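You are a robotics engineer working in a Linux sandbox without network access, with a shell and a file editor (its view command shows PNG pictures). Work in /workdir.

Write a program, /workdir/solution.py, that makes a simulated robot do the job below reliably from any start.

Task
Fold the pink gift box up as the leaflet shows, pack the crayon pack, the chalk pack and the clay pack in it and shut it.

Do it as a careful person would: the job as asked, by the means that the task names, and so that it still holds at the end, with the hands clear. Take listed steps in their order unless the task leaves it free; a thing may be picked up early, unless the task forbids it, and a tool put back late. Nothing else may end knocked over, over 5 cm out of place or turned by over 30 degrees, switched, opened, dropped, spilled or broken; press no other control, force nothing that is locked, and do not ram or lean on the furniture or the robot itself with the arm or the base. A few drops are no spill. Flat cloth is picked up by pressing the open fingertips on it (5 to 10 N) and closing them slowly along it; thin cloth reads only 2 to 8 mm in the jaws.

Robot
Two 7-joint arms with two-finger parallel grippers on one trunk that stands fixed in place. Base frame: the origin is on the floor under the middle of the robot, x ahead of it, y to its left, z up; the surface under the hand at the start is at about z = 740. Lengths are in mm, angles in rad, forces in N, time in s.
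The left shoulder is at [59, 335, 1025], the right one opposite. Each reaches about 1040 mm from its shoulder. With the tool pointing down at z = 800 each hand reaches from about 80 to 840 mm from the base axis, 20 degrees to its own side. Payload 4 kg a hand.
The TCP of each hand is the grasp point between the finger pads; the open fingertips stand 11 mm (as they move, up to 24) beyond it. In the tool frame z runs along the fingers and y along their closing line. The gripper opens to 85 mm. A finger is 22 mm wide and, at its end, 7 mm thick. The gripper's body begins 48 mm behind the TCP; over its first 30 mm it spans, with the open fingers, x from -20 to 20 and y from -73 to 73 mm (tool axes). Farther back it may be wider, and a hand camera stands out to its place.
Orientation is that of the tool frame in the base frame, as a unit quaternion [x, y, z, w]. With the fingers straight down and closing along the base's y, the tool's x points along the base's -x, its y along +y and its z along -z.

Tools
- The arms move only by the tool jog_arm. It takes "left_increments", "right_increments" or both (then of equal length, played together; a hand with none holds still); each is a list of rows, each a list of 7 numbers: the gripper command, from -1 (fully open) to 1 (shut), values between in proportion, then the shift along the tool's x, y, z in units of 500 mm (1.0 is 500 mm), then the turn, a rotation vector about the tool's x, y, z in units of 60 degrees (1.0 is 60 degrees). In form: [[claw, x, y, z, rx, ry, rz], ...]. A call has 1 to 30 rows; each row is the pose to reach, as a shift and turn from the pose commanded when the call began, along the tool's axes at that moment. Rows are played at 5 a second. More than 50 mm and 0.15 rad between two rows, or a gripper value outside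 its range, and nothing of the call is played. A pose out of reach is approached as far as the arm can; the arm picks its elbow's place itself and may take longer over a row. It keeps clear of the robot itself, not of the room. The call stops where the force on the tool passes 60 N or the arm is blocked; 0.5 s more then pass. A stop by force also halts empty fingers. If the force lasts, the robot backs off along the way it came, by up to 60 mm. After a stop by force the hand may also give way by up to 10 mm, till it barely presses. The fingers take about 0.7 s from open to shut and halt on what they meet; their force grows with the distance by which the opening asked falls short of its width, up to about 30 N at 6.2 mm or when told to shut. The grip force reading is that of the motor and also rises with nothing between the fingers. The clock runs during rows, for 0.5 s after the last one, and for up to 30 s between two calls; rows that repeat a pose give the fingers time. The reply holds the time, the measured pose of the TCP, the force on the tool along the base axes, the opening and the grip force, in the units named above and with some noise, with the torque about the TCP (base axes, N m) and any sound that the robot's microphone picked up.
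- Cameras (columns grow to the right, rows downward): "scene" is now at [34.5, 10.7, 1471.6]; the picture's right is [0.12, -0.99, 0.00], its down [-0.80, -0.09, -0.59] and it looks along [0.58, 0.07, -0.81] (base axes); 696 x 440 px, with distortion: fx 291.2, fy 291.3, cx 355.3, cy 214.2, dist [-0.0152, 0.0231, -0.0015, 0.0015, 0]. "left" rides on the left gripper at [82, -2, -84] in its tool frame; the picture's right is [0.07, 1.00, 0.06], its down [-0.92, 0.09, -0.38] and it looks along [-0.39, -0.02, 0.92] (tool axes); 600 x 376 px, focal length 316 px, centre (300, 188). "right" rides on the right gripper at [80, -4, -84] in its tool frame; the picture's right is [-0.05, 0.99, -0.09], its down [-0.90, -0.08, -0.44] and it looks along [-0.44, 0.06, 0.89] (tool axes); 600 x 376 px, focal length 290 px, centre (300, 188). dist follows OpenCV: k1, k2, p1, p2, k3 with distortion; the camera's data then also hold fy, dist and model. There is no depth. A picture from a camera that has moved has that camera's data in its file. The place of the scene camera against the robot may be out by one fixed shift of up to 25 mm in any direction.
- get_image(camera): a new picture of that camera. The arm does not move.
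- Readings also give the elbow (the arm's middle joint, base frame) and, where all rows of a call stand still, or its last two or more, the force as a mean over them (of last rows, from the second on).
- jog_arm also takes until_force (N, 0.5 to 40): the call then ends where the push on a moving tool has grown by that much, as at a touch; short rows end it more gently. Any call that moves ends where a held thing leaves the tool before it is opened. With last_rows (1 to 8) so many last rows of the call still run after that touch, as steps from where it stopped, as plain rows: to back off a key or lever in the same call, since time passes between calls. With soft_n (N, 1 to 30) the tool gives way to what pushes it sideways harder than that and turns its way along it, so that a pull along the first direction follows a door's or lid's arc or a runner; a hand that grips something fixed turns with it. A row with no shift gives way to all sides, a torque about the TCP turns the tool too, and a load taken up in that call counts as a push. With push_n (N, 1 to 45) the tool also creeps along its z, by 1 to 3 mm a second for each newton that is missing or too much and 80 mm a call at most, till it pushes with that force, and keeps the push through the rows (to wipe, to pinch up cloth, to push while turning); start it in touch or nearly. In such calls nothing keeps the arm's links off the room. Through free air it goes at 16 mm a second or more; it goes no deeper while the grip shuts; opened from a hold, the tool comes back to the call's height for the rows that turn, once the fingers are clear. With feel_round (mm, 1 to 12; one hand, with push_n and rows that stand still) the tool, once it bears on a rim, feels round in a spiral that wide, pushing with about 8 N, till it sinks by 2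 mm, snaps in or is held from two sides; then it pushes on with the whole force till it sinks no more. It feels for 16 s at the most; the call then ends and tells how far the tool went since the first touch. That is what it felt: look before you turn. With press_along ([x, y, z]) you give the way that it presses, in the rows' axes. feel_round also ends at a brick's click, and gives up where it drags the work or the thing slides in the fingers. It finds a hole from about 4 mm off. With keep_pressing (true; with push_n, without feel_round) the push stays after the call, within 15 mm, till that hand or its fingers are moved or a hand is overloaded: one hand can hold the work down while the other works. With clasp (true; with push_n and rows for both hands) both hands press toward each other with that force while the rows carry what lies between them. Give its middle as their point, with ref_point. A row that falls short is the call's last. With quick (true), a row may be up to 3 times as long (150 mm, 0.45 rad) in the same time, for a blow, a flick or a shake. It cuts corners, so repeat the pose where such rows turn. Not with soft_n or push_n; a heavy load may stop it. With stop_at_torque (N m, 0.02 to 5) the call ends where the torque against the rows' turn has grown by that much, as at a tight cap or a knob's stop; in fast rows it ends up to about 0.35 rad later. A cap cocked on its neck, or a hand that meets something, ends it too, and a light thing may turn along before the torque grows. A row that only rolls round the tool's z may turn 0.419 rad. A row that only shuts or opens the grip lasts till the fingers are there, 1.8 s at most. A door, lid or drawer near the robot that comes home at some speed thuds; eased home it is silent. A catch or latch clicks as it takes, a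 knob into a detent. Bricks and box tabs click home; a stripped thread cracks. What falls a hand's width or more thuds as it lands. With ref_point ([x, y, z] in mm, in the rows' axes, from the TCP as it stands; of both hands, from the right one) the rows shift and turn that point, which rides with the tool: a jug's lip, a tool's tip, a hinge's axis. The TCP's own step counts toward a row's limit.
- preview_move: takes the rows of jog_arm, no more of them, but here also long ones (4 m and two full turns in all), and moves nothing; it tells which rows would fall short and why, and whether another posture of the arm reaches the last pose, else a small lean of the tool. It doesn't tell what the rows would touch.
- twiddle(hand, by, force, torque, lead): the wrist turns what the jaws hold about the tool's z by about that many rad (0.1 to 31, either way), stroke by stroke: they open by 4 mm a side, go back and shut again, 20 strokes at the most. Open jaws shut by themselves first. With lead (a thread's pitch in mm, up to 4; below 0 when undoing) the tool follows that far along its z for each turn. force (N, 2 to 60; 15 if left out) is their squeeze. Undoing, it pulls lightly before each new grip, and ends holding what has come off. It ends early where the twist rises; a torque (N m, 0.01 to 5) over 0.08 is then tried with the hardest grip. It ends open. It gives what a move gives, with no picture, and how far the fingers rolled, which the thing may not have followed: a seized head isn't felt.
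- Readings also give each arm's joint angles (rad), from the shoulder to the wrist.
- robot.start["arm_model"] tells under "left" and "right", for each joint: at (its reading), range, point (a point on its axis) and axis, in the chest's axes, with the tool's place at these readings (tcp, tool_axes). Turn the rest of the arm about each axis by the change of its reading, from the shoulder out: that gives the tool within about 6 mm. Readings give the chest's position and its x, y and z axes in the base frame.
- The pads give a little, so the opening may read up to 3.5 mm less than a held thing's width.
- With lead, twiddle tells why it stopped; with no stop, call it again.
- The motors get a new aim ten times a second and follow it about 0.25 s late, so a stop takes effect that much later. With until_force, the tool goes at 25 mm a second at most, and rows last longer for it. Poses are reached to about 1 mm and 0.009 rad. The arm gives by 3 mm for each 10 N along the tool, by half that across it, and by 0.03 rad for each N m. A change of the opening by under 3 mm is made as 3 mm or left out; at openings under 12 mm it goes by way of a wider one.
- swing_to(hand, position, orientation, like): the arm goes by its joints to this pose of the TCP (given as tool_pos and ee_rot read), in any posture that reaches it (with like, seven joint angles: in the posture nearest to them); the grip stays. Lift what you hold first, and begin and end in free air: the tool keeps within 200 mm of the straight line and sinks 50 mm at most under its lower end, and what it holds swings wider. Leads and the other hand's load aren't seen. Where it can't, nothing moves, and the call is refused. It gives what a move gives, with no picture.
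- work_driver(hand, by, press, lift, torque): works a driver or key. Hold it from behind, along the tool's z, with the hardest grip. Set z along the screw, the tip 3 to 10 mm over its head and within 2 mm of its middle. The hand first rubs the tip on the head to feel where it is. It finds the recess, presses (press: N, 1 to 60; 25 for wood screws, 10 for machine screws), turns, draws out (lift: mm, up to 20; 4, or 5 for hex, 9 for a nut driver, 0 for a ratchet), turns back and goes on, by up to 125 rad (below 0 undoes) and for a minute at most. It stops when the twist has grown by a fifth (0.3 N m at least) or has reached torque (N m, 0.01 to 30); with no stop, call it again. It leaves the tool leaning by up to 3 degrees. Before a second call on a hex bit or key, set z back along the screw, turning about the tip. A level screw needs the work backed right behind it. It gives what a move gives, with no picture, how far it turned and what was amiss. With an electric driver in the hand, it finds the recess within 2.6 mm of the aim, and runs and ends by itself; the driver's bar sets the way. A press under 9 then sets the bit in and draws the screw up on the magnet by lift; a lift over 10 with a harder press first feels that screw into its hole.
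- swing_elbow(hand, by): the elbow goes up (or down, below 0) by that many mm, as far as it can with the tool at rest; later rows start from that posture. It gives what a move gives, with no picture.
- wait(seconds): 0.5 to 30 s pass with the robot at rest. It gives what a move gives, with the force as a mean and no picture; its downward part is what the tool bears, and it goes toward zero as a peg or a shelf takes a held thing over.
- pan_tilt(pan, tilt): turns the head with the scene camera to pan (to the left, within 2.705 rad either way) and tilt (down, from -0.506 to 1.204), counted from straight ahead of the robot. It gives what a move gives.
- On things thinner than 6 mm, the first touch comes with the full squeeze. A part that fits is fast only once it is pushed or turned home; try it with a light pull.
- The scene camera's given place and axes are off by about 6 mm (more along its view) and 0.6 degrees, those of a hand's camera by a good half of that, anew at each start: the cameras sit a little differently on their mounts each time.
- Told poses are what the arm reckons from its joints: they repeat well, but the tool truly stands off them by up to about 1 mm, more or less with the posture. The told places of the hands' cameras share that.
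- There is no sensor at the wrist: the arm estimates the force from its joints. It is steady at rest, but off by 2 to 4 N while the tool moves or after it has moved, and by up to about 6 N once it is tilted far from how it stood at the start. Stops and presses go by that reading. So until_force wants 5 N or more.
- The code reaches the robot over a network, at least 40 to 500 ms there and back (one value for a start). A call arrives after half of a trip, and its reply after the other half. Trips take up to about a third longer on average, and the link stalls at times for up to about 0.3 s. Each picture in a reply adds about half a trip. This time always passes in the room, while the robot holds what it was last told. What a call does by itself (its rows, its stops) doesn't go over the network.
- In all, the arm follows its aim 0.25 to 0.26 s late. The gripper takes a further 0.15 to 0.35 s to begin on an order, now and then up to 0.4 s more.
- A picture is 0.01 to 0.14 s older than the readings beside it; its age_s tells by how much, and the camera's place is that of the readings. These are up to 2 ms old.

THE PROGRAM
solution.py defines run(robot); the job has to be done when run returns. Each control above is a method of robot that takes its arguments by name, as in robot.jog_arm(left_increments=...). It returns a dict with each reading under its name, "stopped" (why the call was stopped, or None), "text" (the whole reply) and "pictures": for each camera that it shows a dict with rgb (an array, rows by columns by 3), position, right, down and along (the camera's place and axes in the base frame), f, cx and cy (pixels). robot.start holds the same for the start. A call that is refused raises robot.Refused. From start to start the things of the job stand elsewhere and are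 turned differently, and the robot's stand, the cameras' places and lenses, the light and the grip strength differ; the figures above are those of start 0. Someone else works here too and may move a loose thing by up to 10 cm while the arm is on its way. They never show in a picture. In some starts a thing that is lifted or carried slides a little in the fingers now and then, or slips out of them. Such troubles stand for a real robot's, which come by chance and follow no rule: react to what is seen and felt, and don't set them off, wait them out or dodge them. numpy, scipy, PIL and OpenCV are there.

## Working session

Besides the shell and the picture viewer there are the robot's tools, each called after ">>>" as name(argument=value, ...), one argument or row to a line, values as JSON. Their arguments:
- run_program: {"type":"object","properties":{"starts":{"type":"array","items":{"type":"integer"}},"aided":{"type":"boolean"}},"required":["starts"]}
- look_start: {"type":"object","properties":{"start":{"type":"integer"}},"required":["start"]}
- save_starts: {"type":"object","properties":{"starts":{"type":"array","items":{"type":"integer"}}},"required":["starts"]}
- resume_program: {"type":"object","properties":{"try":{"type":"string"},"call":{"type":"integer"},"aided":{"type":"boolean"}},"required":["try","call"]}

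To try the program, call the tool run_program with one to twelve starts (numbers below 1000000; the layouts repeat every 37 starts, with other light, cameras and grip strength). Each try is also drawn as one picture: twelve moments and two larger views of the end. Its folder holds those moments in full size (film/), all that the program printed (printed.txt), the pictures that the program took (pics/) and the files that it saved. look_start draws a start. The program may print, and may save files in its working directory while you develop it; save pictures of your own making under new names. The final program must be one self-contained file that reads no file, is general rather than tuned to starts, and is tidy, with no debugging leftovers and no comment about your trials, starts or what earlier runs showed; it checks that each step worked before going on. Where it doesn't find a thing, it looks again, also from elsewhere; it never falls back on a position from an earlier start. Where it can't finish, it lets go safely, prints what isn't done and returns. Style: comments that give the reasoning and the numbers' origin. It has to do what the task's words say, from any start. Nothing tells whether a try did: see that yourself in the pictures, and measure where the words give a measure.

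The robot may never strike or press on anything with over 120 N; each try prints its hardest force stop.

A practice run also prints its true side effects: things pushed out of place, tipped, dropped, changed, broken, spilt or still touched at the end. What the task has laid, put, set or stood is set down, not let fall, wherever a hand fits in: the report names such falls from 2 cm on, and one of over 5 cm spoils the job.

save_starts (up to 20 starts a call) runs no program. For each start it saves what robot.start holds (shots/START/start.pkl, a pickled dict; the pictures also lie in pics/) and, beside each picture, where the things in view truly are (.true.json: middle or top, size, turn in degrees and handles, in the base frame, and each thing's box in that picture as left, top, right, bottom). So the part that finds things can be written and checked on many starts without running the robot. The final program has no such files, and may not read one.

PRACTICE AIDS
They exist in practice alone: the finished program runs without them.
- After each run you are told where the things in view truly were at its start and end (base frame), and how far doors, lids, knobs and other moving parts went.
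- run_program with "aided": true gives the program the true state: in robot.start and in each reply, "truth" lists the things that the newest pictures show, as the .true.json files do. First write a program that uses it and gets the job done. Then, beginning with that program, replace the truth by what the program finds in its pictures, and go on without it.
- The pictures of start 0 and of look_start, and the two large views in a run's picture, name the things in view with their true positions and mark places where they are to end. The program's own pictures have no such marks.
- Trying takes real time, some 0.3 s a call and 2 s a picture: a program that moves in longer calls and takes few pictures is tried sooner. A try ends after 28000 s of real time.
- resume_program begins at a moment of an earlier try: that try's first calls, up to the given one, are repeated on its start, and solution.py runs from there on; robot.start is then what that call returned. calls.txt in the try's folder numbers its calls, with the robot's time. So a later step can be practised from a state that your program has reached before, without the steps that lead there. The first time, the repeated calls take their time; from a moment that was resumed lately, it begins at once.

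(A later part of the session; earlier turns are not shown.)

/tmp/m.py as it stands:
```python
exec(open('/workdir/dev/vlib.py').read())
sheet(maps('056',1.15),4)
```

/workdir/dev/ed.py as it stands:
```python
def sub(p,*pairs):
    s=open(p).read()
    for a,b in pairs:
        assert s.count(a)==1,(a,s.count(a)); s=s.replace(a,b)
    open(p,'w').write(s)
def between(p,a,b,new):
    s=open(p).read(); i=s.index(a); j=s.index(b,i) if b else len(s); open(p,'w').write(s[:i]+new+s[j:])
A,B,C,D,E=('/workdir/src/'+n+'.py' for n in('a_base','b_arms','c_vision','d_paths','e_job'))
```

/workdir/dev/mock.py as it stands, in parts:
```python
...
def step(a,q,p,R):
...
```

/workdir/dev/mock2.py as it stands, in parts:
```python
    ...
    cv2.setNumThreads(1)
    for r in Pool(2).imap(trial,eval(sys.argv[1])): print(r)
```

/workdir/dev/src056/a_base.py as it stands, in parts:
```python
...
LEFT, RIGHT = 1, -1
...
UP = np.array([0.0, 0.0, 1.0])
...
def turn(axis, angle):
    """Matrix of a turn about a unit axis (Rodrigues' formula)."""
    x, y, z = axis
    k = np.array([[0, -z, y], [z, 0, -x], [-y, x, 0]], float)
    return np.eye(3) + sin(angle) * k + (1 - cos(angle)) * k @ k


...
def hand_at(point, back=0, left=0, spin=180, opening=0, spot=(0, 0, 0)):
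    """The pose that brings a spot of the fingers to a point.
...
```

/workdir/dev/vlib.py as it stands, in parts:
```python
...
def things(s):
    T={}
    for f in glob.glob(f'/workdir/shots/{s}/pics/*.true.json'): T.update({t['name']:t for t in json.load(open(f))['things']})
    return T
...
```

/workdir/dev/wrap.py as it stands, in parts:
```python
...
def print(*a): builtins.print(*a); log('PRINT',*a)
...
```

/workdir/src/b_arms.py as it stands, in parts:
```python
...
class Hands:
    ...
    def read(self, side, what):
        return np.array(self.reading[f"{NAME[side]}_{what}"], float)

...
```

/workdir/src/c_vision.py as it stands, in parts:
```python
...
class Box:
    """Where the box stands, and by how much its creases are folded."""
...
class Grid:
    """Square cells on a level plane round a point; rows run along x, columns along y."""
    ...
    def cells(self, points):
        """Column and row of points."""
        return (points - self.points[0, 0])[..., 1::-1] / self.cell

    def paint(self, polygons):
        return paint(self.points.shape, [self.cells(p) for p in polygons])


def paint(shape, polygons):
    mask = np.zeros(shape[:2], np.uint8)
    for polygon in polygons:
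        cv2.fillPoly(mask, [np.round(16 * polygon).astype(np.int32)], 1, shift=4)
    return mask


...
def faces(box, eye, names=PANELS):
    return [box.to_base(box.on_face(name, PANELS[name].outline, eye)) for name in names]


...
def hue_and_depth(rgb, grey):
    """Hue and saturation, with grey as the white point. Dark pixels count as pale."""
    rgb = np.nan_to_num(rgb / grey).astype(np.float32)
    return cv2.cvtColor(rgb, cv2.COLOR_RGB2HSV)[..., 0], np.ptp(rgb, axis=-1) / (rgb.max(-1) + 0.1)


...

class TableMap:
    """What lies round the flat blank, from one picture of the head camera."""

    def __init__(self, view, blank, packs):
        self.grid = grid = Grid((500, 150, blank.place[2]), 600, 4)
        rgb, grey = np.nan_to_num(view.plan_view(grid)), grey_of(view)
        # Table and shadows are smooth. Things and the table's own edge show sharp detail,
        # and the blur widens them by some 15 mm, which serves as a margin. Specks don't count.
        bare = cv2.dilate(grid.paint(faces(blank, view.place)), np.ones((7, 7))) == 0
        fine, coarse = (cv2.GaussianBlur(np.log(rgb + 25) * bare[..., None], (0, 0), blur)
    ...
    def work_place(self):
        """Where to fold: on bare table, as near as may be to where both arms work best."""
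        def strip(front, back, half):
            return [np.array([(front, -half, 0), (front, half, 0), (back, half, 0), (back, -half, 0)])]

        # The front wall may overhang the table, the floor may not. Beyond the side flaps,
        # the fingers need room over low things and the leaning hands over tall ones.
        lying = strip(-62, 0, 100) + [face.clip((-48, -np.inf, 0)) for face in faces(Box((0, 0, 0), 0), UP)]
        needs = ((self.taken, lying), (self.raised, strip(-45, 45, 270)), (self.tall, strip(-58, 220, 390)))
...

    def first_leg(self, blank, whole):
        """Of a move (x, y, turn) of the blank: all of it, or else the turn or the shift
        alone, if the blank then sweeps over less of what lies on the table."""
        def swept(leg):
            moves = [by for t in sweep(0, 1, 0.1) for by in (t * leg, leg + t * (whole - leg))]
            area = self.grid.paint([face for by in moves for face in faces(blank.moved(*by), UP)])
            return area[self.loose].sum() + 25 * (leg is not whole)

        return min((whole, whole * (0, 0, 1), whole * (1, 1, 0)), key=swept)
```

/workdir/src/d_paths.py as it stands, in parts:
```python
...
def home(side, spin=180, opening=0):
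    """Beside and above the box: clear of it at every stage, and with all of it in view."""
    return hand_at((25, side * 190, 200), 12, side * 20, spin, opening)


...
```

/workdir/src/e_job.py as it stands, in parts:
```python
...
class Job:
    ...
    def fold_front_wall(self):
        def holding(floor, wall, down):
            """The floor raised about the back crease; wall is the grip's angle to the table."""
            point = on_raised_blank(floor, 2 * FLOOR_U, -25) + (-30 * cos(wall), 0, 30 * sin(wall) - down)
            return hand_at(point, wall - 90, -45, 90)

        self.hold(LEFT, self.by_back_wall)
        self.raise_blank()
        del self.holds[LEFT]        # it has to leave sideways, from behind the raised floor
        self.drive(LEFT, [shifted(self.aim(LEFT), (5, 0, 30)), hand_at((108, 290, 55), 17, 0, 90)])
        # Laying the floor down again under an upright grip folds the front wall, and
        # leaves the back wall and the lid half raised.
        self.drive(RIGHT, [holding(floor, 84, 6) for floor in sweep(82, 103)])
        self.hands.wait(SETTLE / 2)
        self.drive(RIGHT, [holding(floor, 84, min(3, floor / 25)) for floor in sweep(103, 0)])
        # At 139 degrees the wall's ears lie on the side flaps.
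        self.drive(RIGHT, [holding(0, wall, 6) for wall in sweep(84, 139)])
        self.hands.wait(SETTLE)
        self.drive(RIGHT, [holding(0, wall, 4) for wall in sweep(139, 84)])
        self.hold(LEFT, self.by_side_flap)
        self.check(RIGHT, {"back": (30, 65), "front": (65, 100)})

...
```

View /workdir/v/a.png

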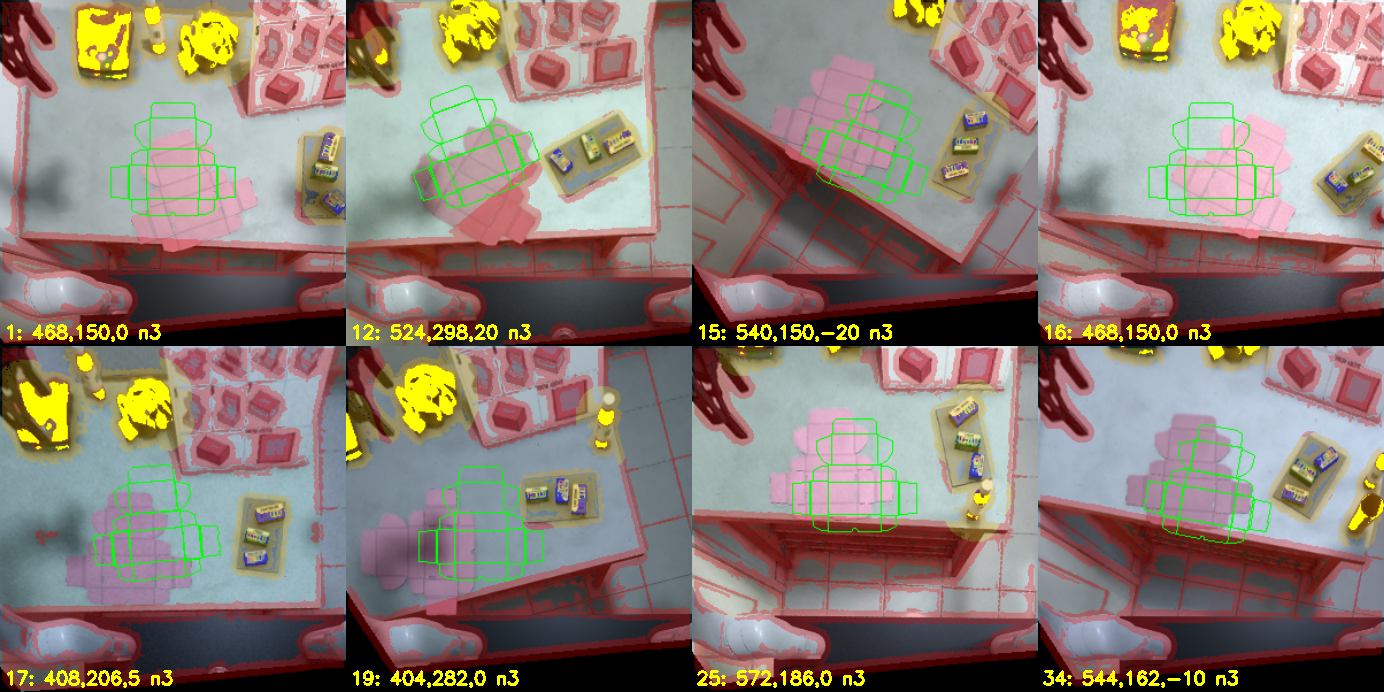

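```bash
cd /workdir && cat > /tmp/e.py <<'E'
exec(open('/workdir/dev/ed.py').read())
between(C,"        # The blank may hide a stretch","    def work_place",'''        # Whatever has a strong colour and is no pack may be as tall as a bottle.
        self.raised = (hue_and_depth(rgb, grey)[1] > 0.45) & (rgb.max(-1) > 0.6 * grey.mean())
        self.tall = self.raised.copy()
        for pack in packs:
            self.tall &= np.linalg.norm(grid.points - pack.centre, axis=-1) > 80
        self.loose = things & (ndimage.distance_transform_edt(~self.raised) < 20)       # with the packs' board
        # The blank may hide a stretch of the table's edge, but the table round it is convex.
        gap = ndimage.distance_transform_edt(bare)
        labels = ndimage.label(ndimage.binary_opening((gap > 3) & (gap < 30) & (things == self.loose), iterations=3))[0]
        top = np.argwhere(labels == np.bincount(labels[labels > 0], minlength=1).argmax())
        table = paint(gap.shape, [cv2.convexHull(top[:, ::-1].astype(np.float32))[:, 0]])
        self.taken = things | (gap <= 3) & (table == 0)

''')
E
python3 /tmp/e.py; export OMP_NUM_THREADS=1 OPENBLAS_NUM_THREADS=1; python3 /tmp/m.py; python3 dev/mock2.py "[(25,572,186,0),(25,580,192,3),(15,540,150,-20),(34,544,162,-10),(19,404,282,0),(17,404,206,5),(12,436,254,-5),*range(37)]"
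```

```text
6_start1 [100.  74. -18.]
_start12 [ 26. -56.  25.]
_start15 [ -86. -112.   -4.]
_start16 [40. 80. 26.]
_start17 [ 94. -98.   5.]
_start19 [  0.  -0. -90.]
_start25 [-42. -76.  -2.]
_start34 [-40. -64.  -6.]
25 575,192,0  ey506 j4 0.03fold_front_wall271 near127bring_pack475  [-25,-10] fold_front_wall271.l:4=5 J0
25 583,198,3  ey512 j4 0.03fold_front_wall271 near127bring_pack475  [-25,-10] fold_front_wall271.l:4=2 fold_front_wall278.r:4=7 fold_back_wall299.r:4=17 J0
15 545,156,-20  ey648 j4 0.03fold_front_wall271 near114raise_blank253  fold_front_wall271.l:4=42 by_side_flap85.l:4/6=28 right_back_wall327.l:4/6=34 right_back_wall328.l:4/6=34 right_back_wall329.l:6=13 push_round309.l:4/6=8 push_round310.l:4/6=8 J2
34 548,168,-9  ey475 j4 0.03fold_front_wall271 near127bring_pack475  fold_front_wall271.l:4=12 J0
19 403,289,3  ey562 j4 0.31bring_pack475 near127push_pack_aside485   J0
17 399,212,4  ey530 j4 0.92bring_pack475 near128bring_pack475   J1
12 434,260,-7  ey533 j4 0.49put_pack_in518 near127bring_pack475   J3
0 486,156,-2  ey488 j4 0.36bring_pack448 near128bring_pack475   J1
1 522,444,20  ey644 j4 0.03drag185 near187put_pack_in519  [-25,0] [-25,0] [-25,0] drag185.r:4=21 drag188.r:4=37 drag188.l:6=21 drag180.r:4=33 drag181.r:4=20 measure219.r:4=87 hold63.r:4=87 raise_blank249.r:4=87 raise_blank250.r:4=48 raise_blank251.r:4=48 raise_blank252.r:4=78 raise_blank253.r:4=74 raise_blank255.r:4/5=47 raise_blank257.r:4/5=44 fold_front_wall274.r:4/5=56 fold_front_wall276.r:4/5=49 fold_front_wall278.r:4/5=118 fold_front_wall280.r:4/5=105 fold_front_wall282.r:4=87 fold_back_wall298.r:4/5=125 fold_back_wall299.r:4/5=136 fold_back_wall301.r:4/5=110 fold_back_wall303.r:4/5=92 push_round309.r:4/5/jump=87 push_round310.r:4/5/7=87 push_round312.r:4/5/7=36 fold_ear320.r:4=87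 by_front_wall91.r:4=87 roll_side349.r:4/5/7=87 roll_side350.r:5/7=13 roll_side352.r:5/7=10 roll_side354.r:4=10 roll_side357.r:4=9 roll_side358.r:4=15 roll_side359.r:4=72 roll_side362.r:4=70 roll_side363.r:4=64 roll_side365.r:4=65 roll_side366.r:4=68 roll_side369.r:4=67 roll_side372.r:4=68 roll_side375.r:4=87 leave_box399.r:4=100 look_for_pack410.r:4/6/7=58 bring_pack475.r:4=75 put_pack_in518.r:4=69 put_pack_in519.r:4=68 push_pack_aside484.r:4=66 push_pack_aside485.r:4=67 put_pack_in523.r:4=100 bring_pack448.r:7=0 by_tuck107.r:4=87 by_tuck108.r:4=73 by_tuck109.r:4=73 let_go239.r:4=104 fold_wing536.r:4=87 fold_tuck543.r:2/4/5=57 fold_tuck545.r:3/5=7 fold_tuck547.r:4=87 shut_lid556.r:4=87 shut_lid557.r:4=86 shut_lid558.r:4=105 shut_lid559.r:4=10 shut_lid560.r:4=35 shut_lid561.r:4=29 shut_lid563.r:4=30 shut_lid564.r:4=87 clear_hands575.r:4=104 J0
2 449,148,1  ey484 j4 1.06bring_pack475 near128bring_pack475   J1
3 469,183,1  ey502 j4 0.82bring_pack475 near127push_pack_aside485   J0
4 430,204,-4  ey505 j4 0.82bring_pack475 near128bring_pack475   J2
5 466,146,1  ey487 j4 1.03bring_pack475 near128bring_pack475   J1
6 457,228,2  ey523 j4 0.69put_pack_in518 near127bring_pack475   J0
7 424,564,4  ey724 j4 0.03drag185 near192roll_side359  [-25,0] [-25,0] [-25,0] drag185.r:4=43 drag188.r:4=54 drag188.l:6=31 drag180.l:6=10 drag180.r:4=60 drag181.r:4=45 measure219.l:6=11 measure219.r:4=43 by_back_wall79.l:6=7 hold63.r:4=43 raise_blank249.r:4=146 raise_blank250.r:4=146 raise_blank251.r:4=140 raise_blank252.r:4=159 raise_blank253.r:4=157 raise_blank255.r:4=136 raise_blank257.r:4=27 fold_front_wall271.l:4=25 fold_front_wall274.r:4=33 fold_front_wall276.r:4=29 fold_front_wall278.r:4/5=74 fold_front_wall280.r:4/5=65 by_side_flap85.l:4/6=35 fold_front_wall282.r:4=43 fold_back_wall298.r:4=43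 fold_back_wall299.r:4=56 fold_back_wall301.r:4/5=52 fold_back_wall303.r:4=43 push_round309.r:4=51 push_round310.r:4=32 push_round312.r:4=31 fold_ear320.r:4=43 by_front_wall91.r:4=43 push_round309.l:6=44 fold_ear320.l:6=7 push_round310.l:4/6=44 right_back_wall327.l:6=59 right_back_wall328.l:6=59 right_back_wall329.l:6=41 roll_side349.l:6=14 roll_side350.l:6=14 roll_side352.l:6=5 roll_side375.l:6=7 by_side_wall96.l:6=7 roll_side349.r:4/jump=43 roll_side354.r:4=10 roll_side357.r:4=6 roll_side358.r:4=23 roll_side359.r:4=127 roll_side362.r:4=124 roll_side363.r:4=114 roll_side365.r:4=116 roll_side366.r:4=119 roll_side369.r:4=118 roll_side372.r:4=119 roll_side375.r:4=98 by_rim102.l:6=7 leave_box399.r:4=177 bring_pack448.r:3/5/6/7=127 bring_pack461.r:2/3/5/6/7=116 bring_pack464.r:2/3/5/6/7=119 bring_pack468.r:2/3/5/6/7=119 bring_pack471.r:2/3/5/6/7=119 bring_pack475.r:2/3/4/5/6/7=184 put_pack_in518.r:4=176 put_pack_in519.r:4=175 push_pack_aside484.r:4=171 push_pack_aside485.r:4=173 put_pack_in523.r:4=177 by_tuck107.r:4=55 by_tuck108.r:4=70 by_tuck109.r:4=69 fold_wing536.l:6=7 by_tuck107.l:6=7 let_go239.r:4=69 fold_wing536.r:4=43 fold_tuck543.r:4=58 fold_tuck547.r:4=43 shut_lid556.r:4=100 shut_lid557.r:4=110 shut_lid558.r:4=119 shut_lid559.r:4=58 shut_lid560.r:4=74 shut_lid561.r:4=70 shut_lid563.r:4=72 shut_lid564.r:4=63 clear_hands575.r:4=49 J0
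8 457,196,2  ey508 j4 0.81bring_pack475 near128bring_pack475   J0
9 546,486,-28  ey664 j4 0.03drag185 near95raise_blank255  drag185.r:4=29 drag188.r:4=59 drag188.l:6=42 drag180.l:6=18 drag180.r:4=50 drag181.r:4=30 measure219.l:6=79 measure219.r:4=39 by_back_wall79.l:6=79 raise_blank249.r:4=173 raise_blank250.r:4=173 raise_blank251.r:4=165 raise_blank252.r:4=163 raise_blank253.r:4=173 raise_blank255.r:4=167 fold_front_wall271.l:4/6=112 by_side_flap85.l:4/6=104 by_side_flap86.l:4=16 let_go239.l:3/4/6=43 push_round309.l:3/4/6=134 push_round310.l:3/4/6=133 push_round312.l:4/6=34 fold_ear320.l:4/6=97 right_back_wall327.l:4/6=117 right_back_wall328.l:4/6=122 right_back_wall329.l:4/6=117 roll_side349.l:4/6=98 roll_side350.l:4/6=98 roll_side352.l:4/6=92 roll_side354.l:4/6=73 roll_side375.l:4/6/jump=97 by_side_wall96.l:4/6/jump=97 roll_side359.r:4=113 roll_side362.r:4=110 roll_side363.r:4=100 roll_side365.r:4=102 roll_side366.r:4=104 roll_side369.r:4=103 roll_side372.r:4=104 roll_side375.r:4=72 by_rim102.l:4/6=97 bring_pack475.r:4=197 put_pack_in518.r:4=190 put_pack_in519.r:4=189 push_pack_aside484.r:4=185 push_pack_aside485.r:4=188 put_pack_in523.r:4=179 leave_box399.r:4=171 by_tuck108.r:4=14 by_tuck109.r:4=13 fold_wing536.l:6=78 by_tuck107.l:6=78 by_tuck108.l:6=25 by_tuck109.l:6=12 let_go239.r:4=12 fold_tuck543.r:4=16 fold_tuck545.r:4=13 shut_lid556.r:4=57 shut_lid557.r:4=68 shut_lid558.r:4=64 shut_lid559.r:4=72 shut_lid560.r:4=69 shut_lid561.r:4=64 shut_lid563.r:4=67 shut_lid564.r:4=45 clear_hands575.l:6=12 J0
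10 433,398,-1  ey615 j4 0.03raise_blank249 near138raise_blank249  [-25,0] [-25,0] [-25,0] raise_blank249.r:4=23 raise_blank250.r:4=23 raise_blank251.r:4=13 raise_blank252.r:4=35 raise_blank253.r:4=32 raise_blank255.r:4=9 fold_ear320.r:6/7=1 roll_side349.r:7=0 roll_side359.r:4=3 bring_pack475.r:4=57 put_pack_in518.r:4=49 put_pack_in519.r:4=47 push_pack_aside484.r:4=45 push_pack_aside485.r:4=48 put_pack_in523.r:4=53 leave_box399.r:4=53 shut_lid558.r:4=6 J0
11 552,736,2  ey705 j4 0.03drag185 near182raise_blank255  [-25,0] [-25,10] [-25,0] drag185.r:4=195 drag185.l:4=80 drag188.l:4/5/6=130 drag188.r:4=196 drag180.l:4/5/6=102 drag180.r:4=178 drag181.l:4=57 drag181.r:4=170 measure219.l:4/5/6=129 measure219.r:4=180 by_back_wall79.l:4/5/6=128 by_back_wall80.l:4/5/6=88 hold63.r:4=180 raise_blank249.r:4=317 raise_blank250.r:4=317 raise_blank251.r:4=315 raise_blank252.r:4=328 raise_blank253.r:4=327 raise_blank255.r:4=311 raise_blank257.r:4=188 fold_front_wall271.l:4/5/6=164 fold_front_wall274.r:4=192 fold_front_wall276.r:4=188 fold_front_wall278.r:4/5=221 fold_front_wall280.r:4/5=214 by_side_flap85.l:3/4/6=160 by_side_flap86.l:3/4=91 let_go239.r:4=223 fold_front_wall282.r:4=180 fold_back_wall298.r:4=180 fold_back_wall299.r:4=195 fold_back_wall301.r:4/5=197 fold_back_wall303.r:4=180 push_round309.r:4=194 push_round310.r:4=197 push_round312.r:4=195 fold_ear320.r:4=180 by_front_wall91.r:4=180 by_front_wall92.r:4=168 let_go239.l:3/4/6=113 push_round309.l:3/4/6=205 push_round310.l:3/4/6=205 push_round312.l:3/4/6=106 fold_ear320.l:3/4/6=130 right_back_wall327.l:3/4/6=226 right_back_wall328.l:3/4/6=226 right_back_wall329.l:3/4/6=193 roll_side349.l:3/4/6=193 roll_side350.l:3/4/6=193 roll_side351.r:4=161 roll_side352.l:3/4/6=186 roll_side353.r:4=168 roll_side354.l:3/4/6=165 roll_side357.l:3/4=58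 roll_side358.l:3/4=55 roll_side359.l:3/4=16 roll_side375.l:3/4/6/jump=129 by_side_wall96.l:3/4/6=129 roll_side349.r:4=180 roll_side350.r:4=35 roll_side352.r:4=54 roll_side354.r:4=173 roll_side357.r:4=169 roll_side358.r:4=190 roll_side359.r:4=296 roll_side362.r:4=294 roll_side363.r:4=284 roll_side365.r:4=286 roll_side366.r:4=286 roll_side369.r:4=286 roll_side372.r:4=286 roll_side375.r:4=261 by_rim102.l:3/4/6=129 by_rim103.l:3/4=45 leave_box399.r:4/7=350 look_for_pack410.r:3/4/7=242 bring_pack475.r:7=310 put_pack_in518.r:7=334 put_pack_in519.r:7=356 push_pack_aside484.r:7=346 push_pack_aside485.r:7=355 put_pack_in523.r:7=493 by_tuck107.r:4/5/7=245 by_tuck108.r:4=225 by_tuck109.r:4=223 fold_wing536.l:3/4/6=130 by_tuck107.l:3/4/6=129 by_tuck108.l:3/4/6=97 by_tuck109.l:3/4/6=84 fold_wing536.r:4=180 fold_tuck543.r:4=215 fold_tuck545.r:4=159 fold_tuck547.r:4=180 shut_lid556.r:4=255 shut_lid557.r:4=271 shut_lid558.r:4=278 shut_lid559.r:4=232 shut_lid560.r:4=244 shut_lid561.r:4=241 shut_lid563.r:4=242 shut_lid564.r:4=229 clear_hands575.r:4=178 clear_hands575.l:3/4/6=72 J0
12 438,256,-7  ey530 j4 0.50put_pack_in518 near127bring_pack475   J3
13 466,219,-2  ey521 j4 0.61bring_pack475 near128bring_pack475   J1
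14 562,600,21  ey740 j4 0.03drag185 near218raise_blank255  [-25,10] [-25,0] [-25,0] drag185.r:4=156 drag188.r:4=156 drag188.l:4/6=94 drag180.l:4/6=69 drag180.r:4=146 drag181.l:4=12 drag181.r:4=137 drag185.l:4=10 measure219.l:4/6=89 measure219.r:4=165 by_back_wall79.l:4/6=72 by_back_wall80.l:3/4=28 hold63.r:4=165 raise_blank249.r:4=178 raise_blank250.r:4=178 raise_blank251.r:4=179 raise_blank252.r:4=206 raise_blank253.r:4=203 raise_blank255.r:4/5=168 raise_blank257.r:4/5=143 fold_front_wall271.l:3/4/5=81 fold_front_wall274.r:4/5=152 fold_front_wall276.r:4/5=146 fold_front_wall278.r:4/5=197 fold_front_wall280.r:4/5=188 by_side_flap85.l:3/4/5/6=92 by_side_flap86.l:3/6=35 let_go239.r:4/5=180 fold_front_wall282.r:4=165 fold_back_wall298.r:4/5=207 fold_back_wall299.r:4/5=216 fold_back_wall301.r:4/5=191 fold_back_wall303.r:4/5=175 push_round309.r:4/5=165 push_round310.r:4/5=170 push_round312.r:4=140 fold_ear320.r:4=165 by_front_wall91.r:4=165 by_front_wall92.r:4=92 let_go239.l:3/4/6=28 push_round309.l:4/6=72 fold_ear320.l:6=40 push_round310.l:3/4/5/6/7=68 push_round312.l:3/5/6=57 right_back_wall327.l:4/6=93 right_back_wall328.l:3/4/6=95 right_back_wall329.l:3/4/6=75 roll_side349.l:4/6=72 roll_side350.l:3/4=16 roll_side351.r:4/5=88 roll_side352.l:3/4=11 roll_side353.r:4/5=92 roll_side354.l:6/7=50 roll_side357.l:6/7=48 roll_side358.l:6/7=57 roll_side359.l:6/7=75 roll_side362.l:6/7=69 roll_side363.l:6/7=68 roll_side365.l:6/7=69 roll_side366.l:6/7=84 roll_side369.l:6/7=82 roll_side372.l:6/7=84 roll_side375.l:6/7=68 by_side_wall96.l:6/jump=40 roll_side349.r:4=165 roll_side350.r:4/5=54 roll_side352.r:4/5=59 roll_side354.r:4=114 roll_side357.r:4=112 roll_side358.r:4=123 roll_side359.r:4=196 roll_side362.r:4=194 roll_side363.r:4=186 roll_side365.r:4=188 roll_side366.r:4=190 roll_side369.r:4=189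 roll_side372.r:4=190 roll_side375.r:4=181 by_rim102.l:4/6/jump=72 leave_box399.r:4/7=247 look_for_pack410.r:3/4/5/7=132 bring_pack448.r:4=4 bring_pack475.r:7=173 put_pack_in518.r:7=272 put_pack_in519.r:7=272 push_pack_aside484.r:7=248 push_pack_aside485.r:7=221 put_pack_in523.r:7=305 by_tuck107.r:4/5/7=197 by_tuck108.r:4/5=177 by_tuck109.r:4/5=176 fold_wing536.l:6/jump=39 by_tuck107.l:6=39 fold_wing536.r:4=165 fold_tuck543.r:4=162 fold_tuck545.r:4=62 fold_tuck547.r:4=165 shut_lid556.r:4=193 shut_lid557.r:4=201 shut_lid558.r:4=219 shut_lid559.r:4=130 shut_lid560.r:4=153 shut_lid561.r:4=147 shut_lid563.r:4=147 shut_lid564.r:4=165 clear_hands575.r:4=180 J0
15 709,26,17  ey591 j4 0.03drag185 near127bring_pack475  [-25,0] drag185.r:4=43 drag188.r:4/6=45 drag188.l:4/6=44 drag180.l:4=12 drag180.r:4=27 measure219.l:4/6/7=26 measure219.r:4/5/6/7=110 by_back_wall79.l:4/7=54 by_back_wall80.l:4=53 hold63.r:4/5/6/7=110 raise_blank249.r:4/5/6/7=110 raise_blank255.r:4=29 raise_blank257.r:4/5=31 fold_front_wall271.l:4=57 fold_front_wall274.r:4/5=48 fold_front_wall276.r:4/5=39 fold_front_wall278.r:4/5/6=138 fold_front_wall280.r:4/5/6=118 by_side_flap85.l:4/6/jump=13 let_go239.r:3/4/6/7=114 fold_front_wall282.r:4/5/6/7=104 fold_back_wall298.r:4/5/6/7=185 fold_back_wall299.r:4/5/7=185 fold_back_wall301.r:4/5/7=158 fold_back_wall303.r:4/6/7=142 push_round309.r:3/4/5/6/7=115 push_round310.r:3/4/5/6/7/jump=127 push_round312.r:3/7=34 fold_ear320.r:4/5/6/7=107 by_front_wall91.r:4/5/6/7=105 by_front_wall92.r:5/6=39 fold_ear320.l:7=4 roll_side349.r:4/5/6=104 roll_side350.r:4/5=22 roll_side352.r:4/5=19 roll_side354.r:4/5=10 roll_side375.r:4/6/7=106 leave_box399.r:4/6/7=114 look_for_pack410.r:4/5/6/7=110 by_tuck107.r:3/4/6/7=174 by_tuck108.r:3/4=64 by_tuck109.r:3/4=58 fold_wing536.r:3/4/6/7=106 fold_tuck543.r:3/4=34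 fold_tuck547.r:3/4/6/7=106 shut_lid556.r:3/4/6/7=106 shut_lid557.r:3/4=43 shut_lid558.r:3/4=62 shut_lid564.r:3/4/6/7=106 clear_hands575.r:3/4/6/7=114 J0
16 583,450,19  ey722 j4 0.03drag185 near200raise_blank253  [-25,0] [-25,0] [-25,0] drag185.r:4=60 drag188.r:4=62 drag188.l:6=34 drag180.r:4=23 drag181.r:4=4 measure219.l:6=28 measure219.r:4=123 hold63.r:4=123 raise_blank249.r:4=123 raise_blank250.r:4=74 raise_blank251.r:4=75 raise_blank252.r:4=104 raise_blank253.r:4=100 raise_blank255.r:4/5=80 raise_blank257.r:4/5=78 fold_front_wall271.l:4=33 fold_front_wall274.r:4/5=90 fold_front_wall276.r:4/5=83 fold_front_wall278.r:4/5=155 fold_front_wall280.r:4/5=141 by_side_flap85.l:4/6=21 fold_front_wall282.r:4=123 fold_back_wall298.r:4/5=166 fold_back_wall299.r:4/5=176 fold_back_wall301.r:4/5=148 fold_back_wall303.r:4/5=132 push_round309.r:4/5/jump=123 push_round310.r:4/5/7=126 push_round312.r:4/5/7=69 fold_ear320.r:4=123 by_front_wall91.r:4=123 by_front_wall92.r:4=14 right_back_wall327.l:4/6=17 right_back_wall328.l:4/6=17 right_back_wall329.l:4/6=11 roll_side351.r:4=11 roll_side353.r:4=13 let_go239.r:4=141 roll_side349.r:4=123 roll_side350.r:4/5/7=5 roll_side352.r:4/5/7=4 roll_side354.r:4=40 roll_side357.r:4=39 roll_side358.r:4=43 roll_side359.r:4=99 roll_side362.r:4=97 roll_side363.r:4=91 roll_side365.r:4=92 roll_side366.r:4=95 roll_side369.r:4=94 roll_side372.r:4=95 roll_side375.r:4=123 leave_box399.r:4=126 look_for_pack410.r:4/6/7/jump=92 bring_pack448.r:6/7=52 bring_pack475.r:4=101 put_pack_in518.r:4=95 put_pack_in519.r:4=94 push_pack_aside484.r:4=90 push_pack_aside485.r:4=92 put_pack_in523.r:4=126 by_tuck107.r:4=123 by_tuck108.r:4=106 by_tuck109.r:4=106 fold_wing536.r:4=123 fold_tuck543.r:4/5/7=88 fold_tuck547.r:4=123 shut_lid556.r:4=123 shut_lid557.r:4=111 shut_lid558.r:4=130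 shut_lid559.r:4=39 shut_lid560.r:4=63 shut_lid561.r:4=57 shut_lid563.r:4=58 shut_lid564.r:4=123 clear_hands575.r:4=141 J0
17 426,219,4  ey529 j4 0.80bring_pack475 near128bring_pack475   J1
18 420,222,-10  ey509 j4 0.72bring_pack475 near128bring_pack475   J3
19 423,308,-4  ey561 j4 0.35put_pack_in518 near128bring_pack475  [-25,0] [-25,0]  J0
20 496,576,15  ey725 j4 0.03drag185 near237roll_side359  [-25,0] [-25,-10] [-25,20] drag185.r:4=83 drag188.r:4=86 drag188.l:4/6=101 drag180.l:4/6=77 drag180.r:4=97 drag181.r:4=86 measure219.l:6=37 measure219.r:4=107 by_back_wall79.l:6=17 hold63.r:4=107 raise_blank249.r:4=151 raise_blank250.r:4=151 raise_blank251.r:4=150 raise_blank252.r:4=174 raise_blank253.r:4=172 raise_blank255.r:4=141 raise_blank257.r:4=89 fold_front_wall271.l:4/6=49 fold_front_wall274.r:4=97 fold_front_wall276.r:4=92 fold_front_wall278.r:4/5=143 fold_front_wall280.r:4/5=133 by_side_flap85.l:4/6=85 let_go239.r:4/5=125 fold_front_wall282.r:4=107 fold_back_wall298.r:4/5=125 fold_back_wall299.r:4/5=144 fold_back_wall301.r:4/5=125 fold_back_wall303.r:4=107 push_round309.r:4/5/jump=110 push_round310.r:4/5=96 push_round312.r:4=88 fold_ear320.r:4=107 by_front_wall91.r:4=107 by_front_wall92.r:4=42 push_round309.l:4/6=47 fold_ear320.l:6=17 push_round310.l:4/6=46 right_back_wall327.l:6=70 right_back_wall328.l:6=70 right_back_wall329.l:6=49 roll_side349.l:4/6=17 roll_side350.l:4/6=3 roll_side351.r:4=37 roll_side353.r:4=42 roll_side375.l:6=17 by_side_wall96.l:6=17 roll_side349.r:4/jump=107 roll_side354.r:4=62 roll_side357.r:4=60 roll_side358.r:4=73 roll_side359.r:4=157 roll_side362.r:4=154 roll_side363.r:4=146 roll_side365.r:4=148 roll_side366.r:4=150 roll_side369.r:4=149 roll_side372.r:4=150 roll_side375.r:4=137 by_rim102.l:6=17 leave_box399.r:4/7=209 look_for_pack410.r:4/7=128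 bring_pack448.r:4/6=78 bring_pack461.r:4/6=79 bring_pack464.r:4/6=85 bring_pack468.r:4/6=83 bring_pack471.r:4/6=83 bring_pack475.r:4/6/7=205 put_pack_in518.r:7=260 put_pack_in519.r:7=270 push_pack_aside484.r:7=257 push_pack_aside485.r:7=254 put_pack_in523.r:7=263 by_tuck107.r:4/5/7=159 by_tuck108.r:4/5=126 by_tuck109.r:4/5=125 fold_wing536.l:6=17 by_tuck107.l:6=17 fold_wing536.r:4=107 fold_tuck543.r:4=111 fold_tuck545.r:4=13 fold_tuck547.r:4=107 shut_lid556.r:4=146 shut_lid557.r:4=155 shut_lid558.r:4=170 shut_lid559.r:4=88 shut_lid560.r:4=110 shut_lid561.r:4=105 shut_lid563.r:4=105 shut_lid564.r:4=107 clear_hands575.r:4=114 J0
21 454,170,-0  ey502 j4 0.95bring_pack475 near128bring_pack475   J1
22 507,183,9  ey519 j4 0.46fold_back_wall299 near127bring_pack475   J0
23 437,160,3  ey714 j4 1.05bring_pack475 near128bring_pack475  drag180.l:4=1 drag181.l:4=2 J1
24 507,696,1  ey737 j4 0.03drag185 near164raise_blank255  [-25,20] [-25,0] [-25,0] drag185.r:4=205 drag185.l:3/4=34 drag188.l:3/4/6=122 drag188.r:4=206 drag180.l:3/4/6=99 drag180.r:4=192 drag181.l:3/4=36 drag181.r:4=184 measure219.l:3/4/6=122 measure219.r:4=138 by_back_wall79.l:3/4/6=119 by_back_wall80.l:3/4/6=42 hold63.r:4=138 raise_blank249.r:4=278 raise_blank250.r:4=278 raise_blank251.r:4=275 raise_blank252.r:4=288 raise_blank253.r:4=286 raise_blank255.r:4=271 raise_blank257.r:4=142 fold_front_wall271.l:3/4/5/6=126 fold_front_wall274.r:4=146 fold_front_wall276.r:4=142 fold_front_wall278.r:4/5=175 fold_front_wall280.r:4/5=169 by_side_flap85.l:3/4/5/6=121 by_side_flap86.l:3/4=50 let_go239.r:4=179 fold_front_wall282.r:4=138 fold_back_wall298.r:4=138 fold_back_wall299.r:4=149 fold_back_wall301.r:4/5=151 fold_back_wall303.r:4=138 push_round309.r:4=151 push_round310.r:4=151 push_round312.r:4=149 fold_ear320.r:4=138 by_front_wall91.r:4=138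 by_front_wall92.r:4=122 let_go239.l:3/4/6=110 push_round309.l:3/4/6=164 push_round310.l:3/4/6=164 push_round312.l:3/4/6=66 fold_ear320.l:3/4/6=119 right_back_wall327.l:3/4/6=188 right_back_wall328.l:3/4/6=188 right_back_wall329.l:3/4/6=153 roll_side349.l:3/4/6=153 roll_side350.l:3/4/6=153 roll_side351.r:4=115 roll_side352.l:3/4/6=145 roll_side353.r:4=122 roll_side354.l:3/4/6=125 roll_side357.l:3/4=18 roll_side358.l:3/4=15 roll_side375.l:4/6/jump=97 by_side_wall96.l:4/6/jump=97 roll_side349.r:4=138 roll_side352.r:4=6 roll_side354.r:4=128 roll_side357.r:4=125 roll_side358.r:4=145 roll_side359.r:4=253 roll_side362.r:4=251 roll_side363.r:4=241 roll_side365.r:4=243 roll_side366.r:4=244 roll_side369.r:4=243 roll_side372.r:4=244 roll_side375.r:4=218 by_rim102.l:4/6=113 by_rim103.l:4=4 leave_box399.r:4/7=369 look_for_pack410.r:3/4/7/jump=205 bring_pack475.r:7=331 put_pack_in518.r:7=399 put_pack_in519.r:7=346 push_pack_aside484.r:7=386 push_pack_aside485.r:7=363 put_pack_in523.r:7=421 by_tuck107.r:4/5/7=230 by_tuck108.r:4=181 by_tuck109.r:4=179 fold_wing536.l:4/6=97 by_tuck107.l:4/6=113 by_tuck108.l:4/6=89 by_tuck109.l:4/6=72 fold_wing536.r:4=138 fold_tuck543.r:4=170 fold_tuck545.r:4=114 fold_tuck547.r:4=138 shut_lid556.r:4=213 shut_lid557.r:4=228 shut_lid558.r:4=234 shut_lid559.r:4=189 shut_lid560.r:4=201 shut_lid561.r:4=198 shut_lid563.r:4=199 shut_lid564.r:4=185 clear_hands575.r:4=137 clear_hands575.l:4/6=56 J0
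25 669,704,21  ey701 j4 0.03drag185 near204roll_side359  [-25,10,hit1] [-25,-10] [-25,20] drag185.r:4=258 drag185.l:4=111 drag188.l:4/5/6=184 drag188.r:4=258 drag180.l:4/5/6=166 drag180.r:4=249 drag181.l:4=113 drag181.r:4=245 measure219.l:4/5/6=154 measure219.r:4=259 by_back_wall79.l:4/5/6=136 by_back_wall80.l:4=135 hold63.r:4=259 raise_blank249.r:4=284 raise_blank250.r:4=284 raise_blank251.r:4=289 raise_blank252.r:4=312 raise_blank253.r:4=309 raise_blank255.r:4/5=277 raise_blank257.r:4/5=245 fold_front_wall271.l:4=177 fold_front_wall274.r:4/5=253 fold_front_wall276.r:4/5=247 fold_front_wall278.r:4/5=293 fold_front_wall280.r:4/5=284 by_side_flap85.l:4/5/6=169 by_side_flap86.l:4=66 let_go239.r:4/5=275 fold_front_wall282.r:4=259 fold_back_wall298.r:4/5=311 fold_back_wall299.r:4/5=317 fold_back_wall301.r:4/5=289 fold_back_wall303.r:4/5=276 push_round309.r:4/5=259 push_round310.r:4/5=272 push_round312.r:4=242 fold_ear320.r:4=259 by_front_wall91.r:4=259 by_front_wall92.r:4=198 let_go239.l:4/5=100 push_round309.l:4/5/6=171 push_round310.l:4/5=171 push_round312.l:4/5=72 fold_ear320.l:4/5/6=130 right_back_wall327.l:4/5/6=199 right_back_wall328.l:4/5/6=199 right_back_wall329.l:4/5/6=177 roll_side349.l:4/5/6=131 roll_side350.l:4/5=130 roll_side351.r:4/5=194 roll_side352.l:4=125 roll_side353.r:4/5=198 roll_side354.l:4/5=109 roll_side357.l:4=36 roll_side358.l:4=34 roll_side359.l:4=10 roll_side375.l:4/5/6=130 by_side_wall96.l:4/5/6/jump=130 roll_side349.r:4/5=259 roll_side350.r:4/5=159 roll_side352.r:4/5=162 roll_side354.r:4/5=215 roll_side357.r:4=213 roll_side358.r:4=227 roll_side359.r:4=303 roll_side362.r:4=301 roll_side363.r:4=293 roll_side365.r:4=295 roll_side366.r:4=295 roll_side369.r:4=295 roll_side372.r:4=295 roll_side375.r:4=284 by_rim102.l:4/5/6=130 by_rim103.l:4=30 leave_box399.r:4/7=328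 look_for_pack410.r:3/4/5/7/jump=256 bring_pack475.r:7=339 put_pack_in518.r:7=341 put_pack_in519.r:7=272 push_pack_aside484.r:7=291 push_pack_aside485.r:7=380 put_pack_in523.r:7=367 bring_pack448.r:4/7=118 bring_pack461.r:7=131 bring_pack464.r:7=185 bring_pack468.r:7=153 bring_pack471.r:7=184 by_tuck107.r:4/5/7=329 by_tuck108.r:4/5=277 by_tuck109.r:4=275 fold_wing536.l:4/5/6=130 by_tuck107.l:4/5/6=130 by_tuck108.l:4/5=87 by_tuck109.l:4/5=78 fold_wing536.r:4=259 fold_tuck543.r:4=262 fold_tuck545.r:4=175 fold_tuck547.r:4=259 shut_lid556.r:4=292 shut_lid557.r:4=303 shut_lid558.r:4=320 shut_lid559.r:4=238 shut_lid560.r:4=259 shut_lid561.r:4=254 shut_lid563.r:4=253 shut_lid564.r:4=259 clear_hands575.r:4=273 clear_hands575.l:4=56 J0
26 469,226,8  ey525 j4 0.68put_pack_in518 near127bring_pack475   J0
27 461,154,-1  ey486 j4 0.99bring_pack475 near127push_pack_aside485   J1
28 593,552,-11  ey680 j4 0.03drag185 near144raise_blank255  [-25,0] [-25,0] [-25,0] drag185.r:4=94 drag185.l:4=47 drag188.l:4/5/6=113 drag188.r:4=111 drag180.l:4/5/6=87 drag180.r:4=107 drag181.l:4=20 drag181.r:4=96 measure219.l:4/6=97 measure219.r:4=90 by_back_wall79.l:4/6=91 by_back_wall80.l:4/6=54 hold63.r:4=58 raise_blank249.r:4=201 raise_blank250.r:4=201 raise_blank251.r:4=195 raise_blank252.r:4=206 raise_blank253.r:4=205 raise_blank255.r:4=194 raise_blank257.r:4=57 fold_front_wall271.l:3/4/5/6=147 fold_front_wall274.r:4=60 fold_front_wall276.r:4=57 fold_front_wall278.r:4/5=91 fold_front_wall280.r:4/5=82 by_side_flap85.l:3/4/5/6=136 by_side_flap86.l:3/4=34 let_go239.r:4=93 fold_front_wall282.r:4=58 fold_back_wall298.r:4=58 fold_back_wall299.r:4=77 fold_back_wall301.r:4=71 fold_back_wall303.r:4=58 push_round309.r:4/jump=70 push_round310.r:4=68 push_round312.r:4=66 fold_ear320.r:4=58 by_front_wall91.r:4=58 by_front_wall92.r:4=43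 let_go239.l:3/4/6/7=92 push_round309.l:3/4/6=133 push_round310.l:3/4/6=133 push_round312.l:3/4/6=45 fold_ear320.l:4/6=92 right_back_wall327.l:4/6=144 right_back_wall328.l:4/6=145 right_back_wall329.l:4/6=120 roll_side349.l:4/6=113 roll_side350.l:4/6=113 roll_side351.r:4=36 roll_side352.l:4/6=106 roll_side353.r:4=43 roll_side354.l:3/4/6=88 roll_side357.l:4=4 roll_side358.l:4=2 roll_side375.l:4/6=91 by_side_wall96.l:4/6=91 roll_side349.r:4=58 roll_side354.r:4=49 roll_side357.r:4=45 roll_side358.r:4=64 roll_side359.r:4=168 roll_side362.r:4=166 roll_side363.r:4=156 roll_side365.r:4=158 roll_side366.r:4=160 roll_side369.r:4=159 roll_side372.r:4=160 roll_side375.r:4=134 by_rim102.l:4/6=102 leave_box399.r:4=220 look_for_pack410.r:4/6/7/jump=33 bring_pack448.r:6/7=100 bring_pack461.r:2/6/7=83 bring_pack464.r:2/6/7=85 bring_pack468.r:2/6/7=84 bring_pack471.r:2/6/7=84 bring_pack475.r:2/4/6/7/jump=239 put_pack_in518.r:4=232 put_pack_in519.r:4=231 push_pack_aside484.r:4=227 push_pack_aside485.r:4=227 put_pack_in523.r:4=222 by_tuck107.r:4=77 by_tuck108.r:4=95 by_tuck109.r:4=94 fold_wing536.l:4/6=91 by_tuck107.l:4/6=100 by_tuck108.l:4/6=71 by_tuck109.l:4/6=54 fold_wing536.r:4=58 fold_tuck543.r:4=86 fold_tuck545.r:4=38 fold_tuck547.r:4=58 shut_lid556.r:4=128 shut_lid557.r:4=140 shut_lid558.r:4=143 shut_lid559.r:4=109 shut_lid560.r:4=118 shut_lid561.r:4=116 shut_lid563.r:4=118 shut_lid564.r:4=104 clear_hands575.r:4=63 clear_hands575.l:4/6=47 J0
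29 451,166,-3  ey493 j4 0.97bring_pack475 near128bring_pack475   J0
30 355,600,-10  ey723 j4 0.03drag185 near170fold_front_wall271  [-25,0] drag185.r:4=43 drag188.r:4=47 drag188.l:6=21 drag180.r:4=60 drag181.r:4=46 measure219.l:6=12 measure219.r:4=22 by_back_wall79.l:6=12 raise_blank249.r:4=197 raise_blank250.r:4=197 raise_blank251.r:4=188 raise_blank252.r:4=194 raise_blank253.r:4=193 raise_blank255.r:4=189 fold_front_wall271.l:4=17 fold_front_wall278.r:4/5=23 fold_front_wall280.r:4/5=16 by_side_flap85.l:4/6=70 push_round310.r:4=17 push_round312.r:4=13 by_front_wall92.r:4=3 push_round309.l:6=66 fold_ear320.l:6=13 push_round310.l:6=65 right_back_wall327.l:6=67 right_back_wall328.l:6=71 right_back_wall329.l:6=50 roll_side349.l:6=59 roll_side350.l:6=59 roll_side352.l:6=50 roll_side353.r:4=3 roll_side354.l:6=30 roll_side375.l:6=12 by_side_wall96.l:6=12 let_go239.r:4=44 roll_side354.r:4=3 roll_side358.r:4=21 roll_side359.r:4=144 roll_side362.r:4=141 roll_side363.r:4=130 roll_side365.r:4=132 roll_side366.r:4=135 roll_side369.r:4=134 roll_side372.r:4=135 roll_side375.r:4=102 by_rim102.l:6=12 bring_pack475.r:4=237 put_pack_in518.r:4=229 put_pack_in519.r:4=228 push_pack_aside484.r:4=225 push_pack_aside485.r:4=230 put_pack_in523.r:4=216 leave_box399.r:4=206 bring_pack448.r:4=26 bring_pack461.r:4=21 bring_pack464.r:4=21 bring_pack468.r:4=21 bring_pack471.r:4=19 by_tuck107.r:4=26 by_tuck108.r:4=46 by_tuck109.r:4=44 fold_wing536.l:6=12 by_tuck107.l:6=12 push_round309.r:4=17 fold_tuck543.r:4=39 fold_tuck545.r:4=16 shut_lid556.r:4=91 shut_lid557.r:4=103 shut_lid558.r:4=101 shut_lid559.r:4=86 shut_lid560.r:4=89 shut_lid561.r:4=88 shut_lid563.r:4=91 shut_lid564.r:4=71 clear_hands575.r:4=2 J1
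31 449,157,-4  ey484 j4 1.02bring_pack475 near128push_pack_aside485   J1
32 442,250,-2  ey533 j4 0.56put_pack_in518 near127bring_pack475   J0
33 457,160,4  ey497 j4 1.00bring_pack475 near128bring_pack475   J0
34 733,127,-28  ey434 j4 0.03drag185 near51raise_blank253  [-25,0] [-25,0] [-25,0] drag185.l:4=45 drag188.l:4/5/6=76 drag188.r:4=84 drag180.l:4/5=58 drag180.r:4=57 drag181.l:4=1 drag185.r:4=7 measure219.l:4/5/6=150 measure219.r:4/6=58 by_back_wall79.l:4/5/6=159 by_back_wall80.l:4=158 raise_blank249.r:4=10 raise_blank250.r:4=10 raise_blank251.r:4=4 raise_blank252.r:4=23 raise_blank253.r:4=21 fold_front_wall271.l:4=237 by_side_flap85.l:4/5/6=223 by_side_flap86.l:4=74 fold_ear320.r:6/7=8 let_go239.l:4/5/6=125 push_round309.l:4/5/6=200 push_round310.l:4/5/6=200 push_round312.l:4/5=81 fold_ear320.l:4/5/6=150 right_back_wall327.l:4/5/6=235 right_back_wall328.l:4/5/6=235 right_back_wall329.l:4/5/6=205 roll_side349.l:4/5/6=150 roll_side350.l:4/5=134 roll_side352.l:4=130 roll_side354.l:4/5=114 roll_side357.l:4=36 roll_side358.l:4=34 roll_side359.l:4=4 roll_side375.l:4/5/6=150 by_side_wall96.l:4/5/6/jump=150 roll_side349.r:7=0 by_rim102.l:4/5/6=150 by_rim103.l:4=30 bring_pack475.r:4=36 put_pack_in518.r:4=30 put_pack_in519.r:4=29 push_pack_aside484.r:4=26 push_pack_aside485.r:4=27 put_pack_in523.r:4=40 leave_box399.r:4=40 fold_wing536.l:4/5/6=150 by_tuck107.l:4/5/6=150 by_tuck108.l:4/5=110 by_tuck109.l:4/5=99 fold_wing536.r:6/7=4 shut_lid558.r:4=6 clear_hands575.l:4=62 J0
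35 460,149,1  ey484 j4 1.03bring_pack475 near128bring_pack475   J1
36 469,172,1  ey500 j4 0.88bring_pack475 near128bring_pack475   J1
```

```bash
cd /workdir && cat > /tmp/e.py <<'E'
exec(open('/workdir/dev/ed.py').read())
between(C,"        # The blank may hide a stretch","    def first_leg",'''        # The blank may hide a stretch of the table's edge, which runs straight on under it.
        self.taken, seen = things.copy(), ndimage.binary_erosion(bare, iterations=4)
        for yaw in range(-40, 41, 2):
            edge, visible = (self.count(cells, strip(0, 0, 340), yaw) for cells in (things & seen, seen))
            self.taken |= ~seen & (edge > 0.9 * visible + 1)

    def count(self, cells, shapes, yaw):
        """For each place on the map, how many of these cells the turned shapes cover there."""
        zone = Grid((0, 0, 0), 460, self.grid.cell).paint([shape @ turn(UP, yaw).T for shape in shapes])
        return cv2.filter2D(cells.astype(np.float32), -1, zone.astype(np.float32))

    def work_place(self):
        """Where to fold: on bare table, as near as may be to where both arms work best."""
        # The front wall may overhang the table, the floor may not. Beyond the side flaps,
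        # the fingers need room over low things and the leaning hands over tall ones.
        lying = strip(-62, 0, 100) + [face.clip((-48, -np.inf, 0)) for face in faces(Box((0, 0, 0), 0), UP)]
        needs = ((self.taken, lying), (self.raised, strip(-45, 45, 270)), (self.tall, strip(-58, 220, 390)))
        (x, y, _), best = np.moveaxis(self.grid.points, -1, 0), np.inf
        for yaw in range(-30, 21, 5):
            # At about 3, an arm is at the end of its reach in some step.
            cost = ((x - 470) / 80) ** 2 + ((y - 150) / 100) ** 2 + (yaw / 16) ** 2
            cost += 50 * (cost - 3).clip(0) + sum(0.2 * self.count(*need, yaw) for need in needs)
            if cost.min() < best:
                best, place = cost.min(), Box(self.grid.points.reshape(-1, 3)[cost.argmin()], yaw)
        return place

''')
sub(C,('''class TableMap:
''','''def strip(front, back, half):
    return [np.array([(front, -half, 0), (front, half, 0), (back, half, 0), (back, -half, 0)])]


class TableMap:
'''))
sub(E,("hand_at((108, 290, 55), 17, 0, 90)])","hand_at((95, 185, 132), 5, 0, 90), home(LEFT, 90)])"))
sub('/workdir/dev/mock2.py',(": print(r)",": print(r[:210])"))
E
python3 /tmp/e.py; export OMP_NUM_THREADS=1 OPENBLAS_NUM_THREADS=1; sed -i 's/1.15/1/' /tmp/m.py; python3 /tmp/m.py | tr '\n' ' '; python3 dev/mock2.py "[(25,572,186,0),(15,540,150,-20),(15,540,150,-15),(34,544,162,-10)]"
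```

```text
6_start1 [104.  74. -18.] _start12 [166. -36.  45.] _start15 [ -90. -116.   -4.] _start16 [40. 80. 26.] _start17 [ 94. -98.   5.] _start19 [  0.  -0. -90.] _start25 [  -6. -100.   -2.] _start34 [ 20. -52.   4.] 25 575,192,0  ey510 j4 0.25fold_back_wall299 near127bring_pack475  [-25,-10]  J0
15 545,156,-20  ey648 j4 0.03right_back_wall327 near114raise_blank253  right_back_wall327.l:4/6=34 right_back_wall328.l:4/6=34 right_back_wall329.l:6=13 push_round309.l:4/6=8 push_round310.l:4/6=8 J2
15 545,156,-15  ey536 j4 0.03right_back_wall327 near128bring_pack475  right_back_wall327.l:4/6=13 right_back_wall328.l:4/6=13 J2
34 548,168,-9  ey491 j4 0.31right_back_wall327 near127bring_pack475   J0
```

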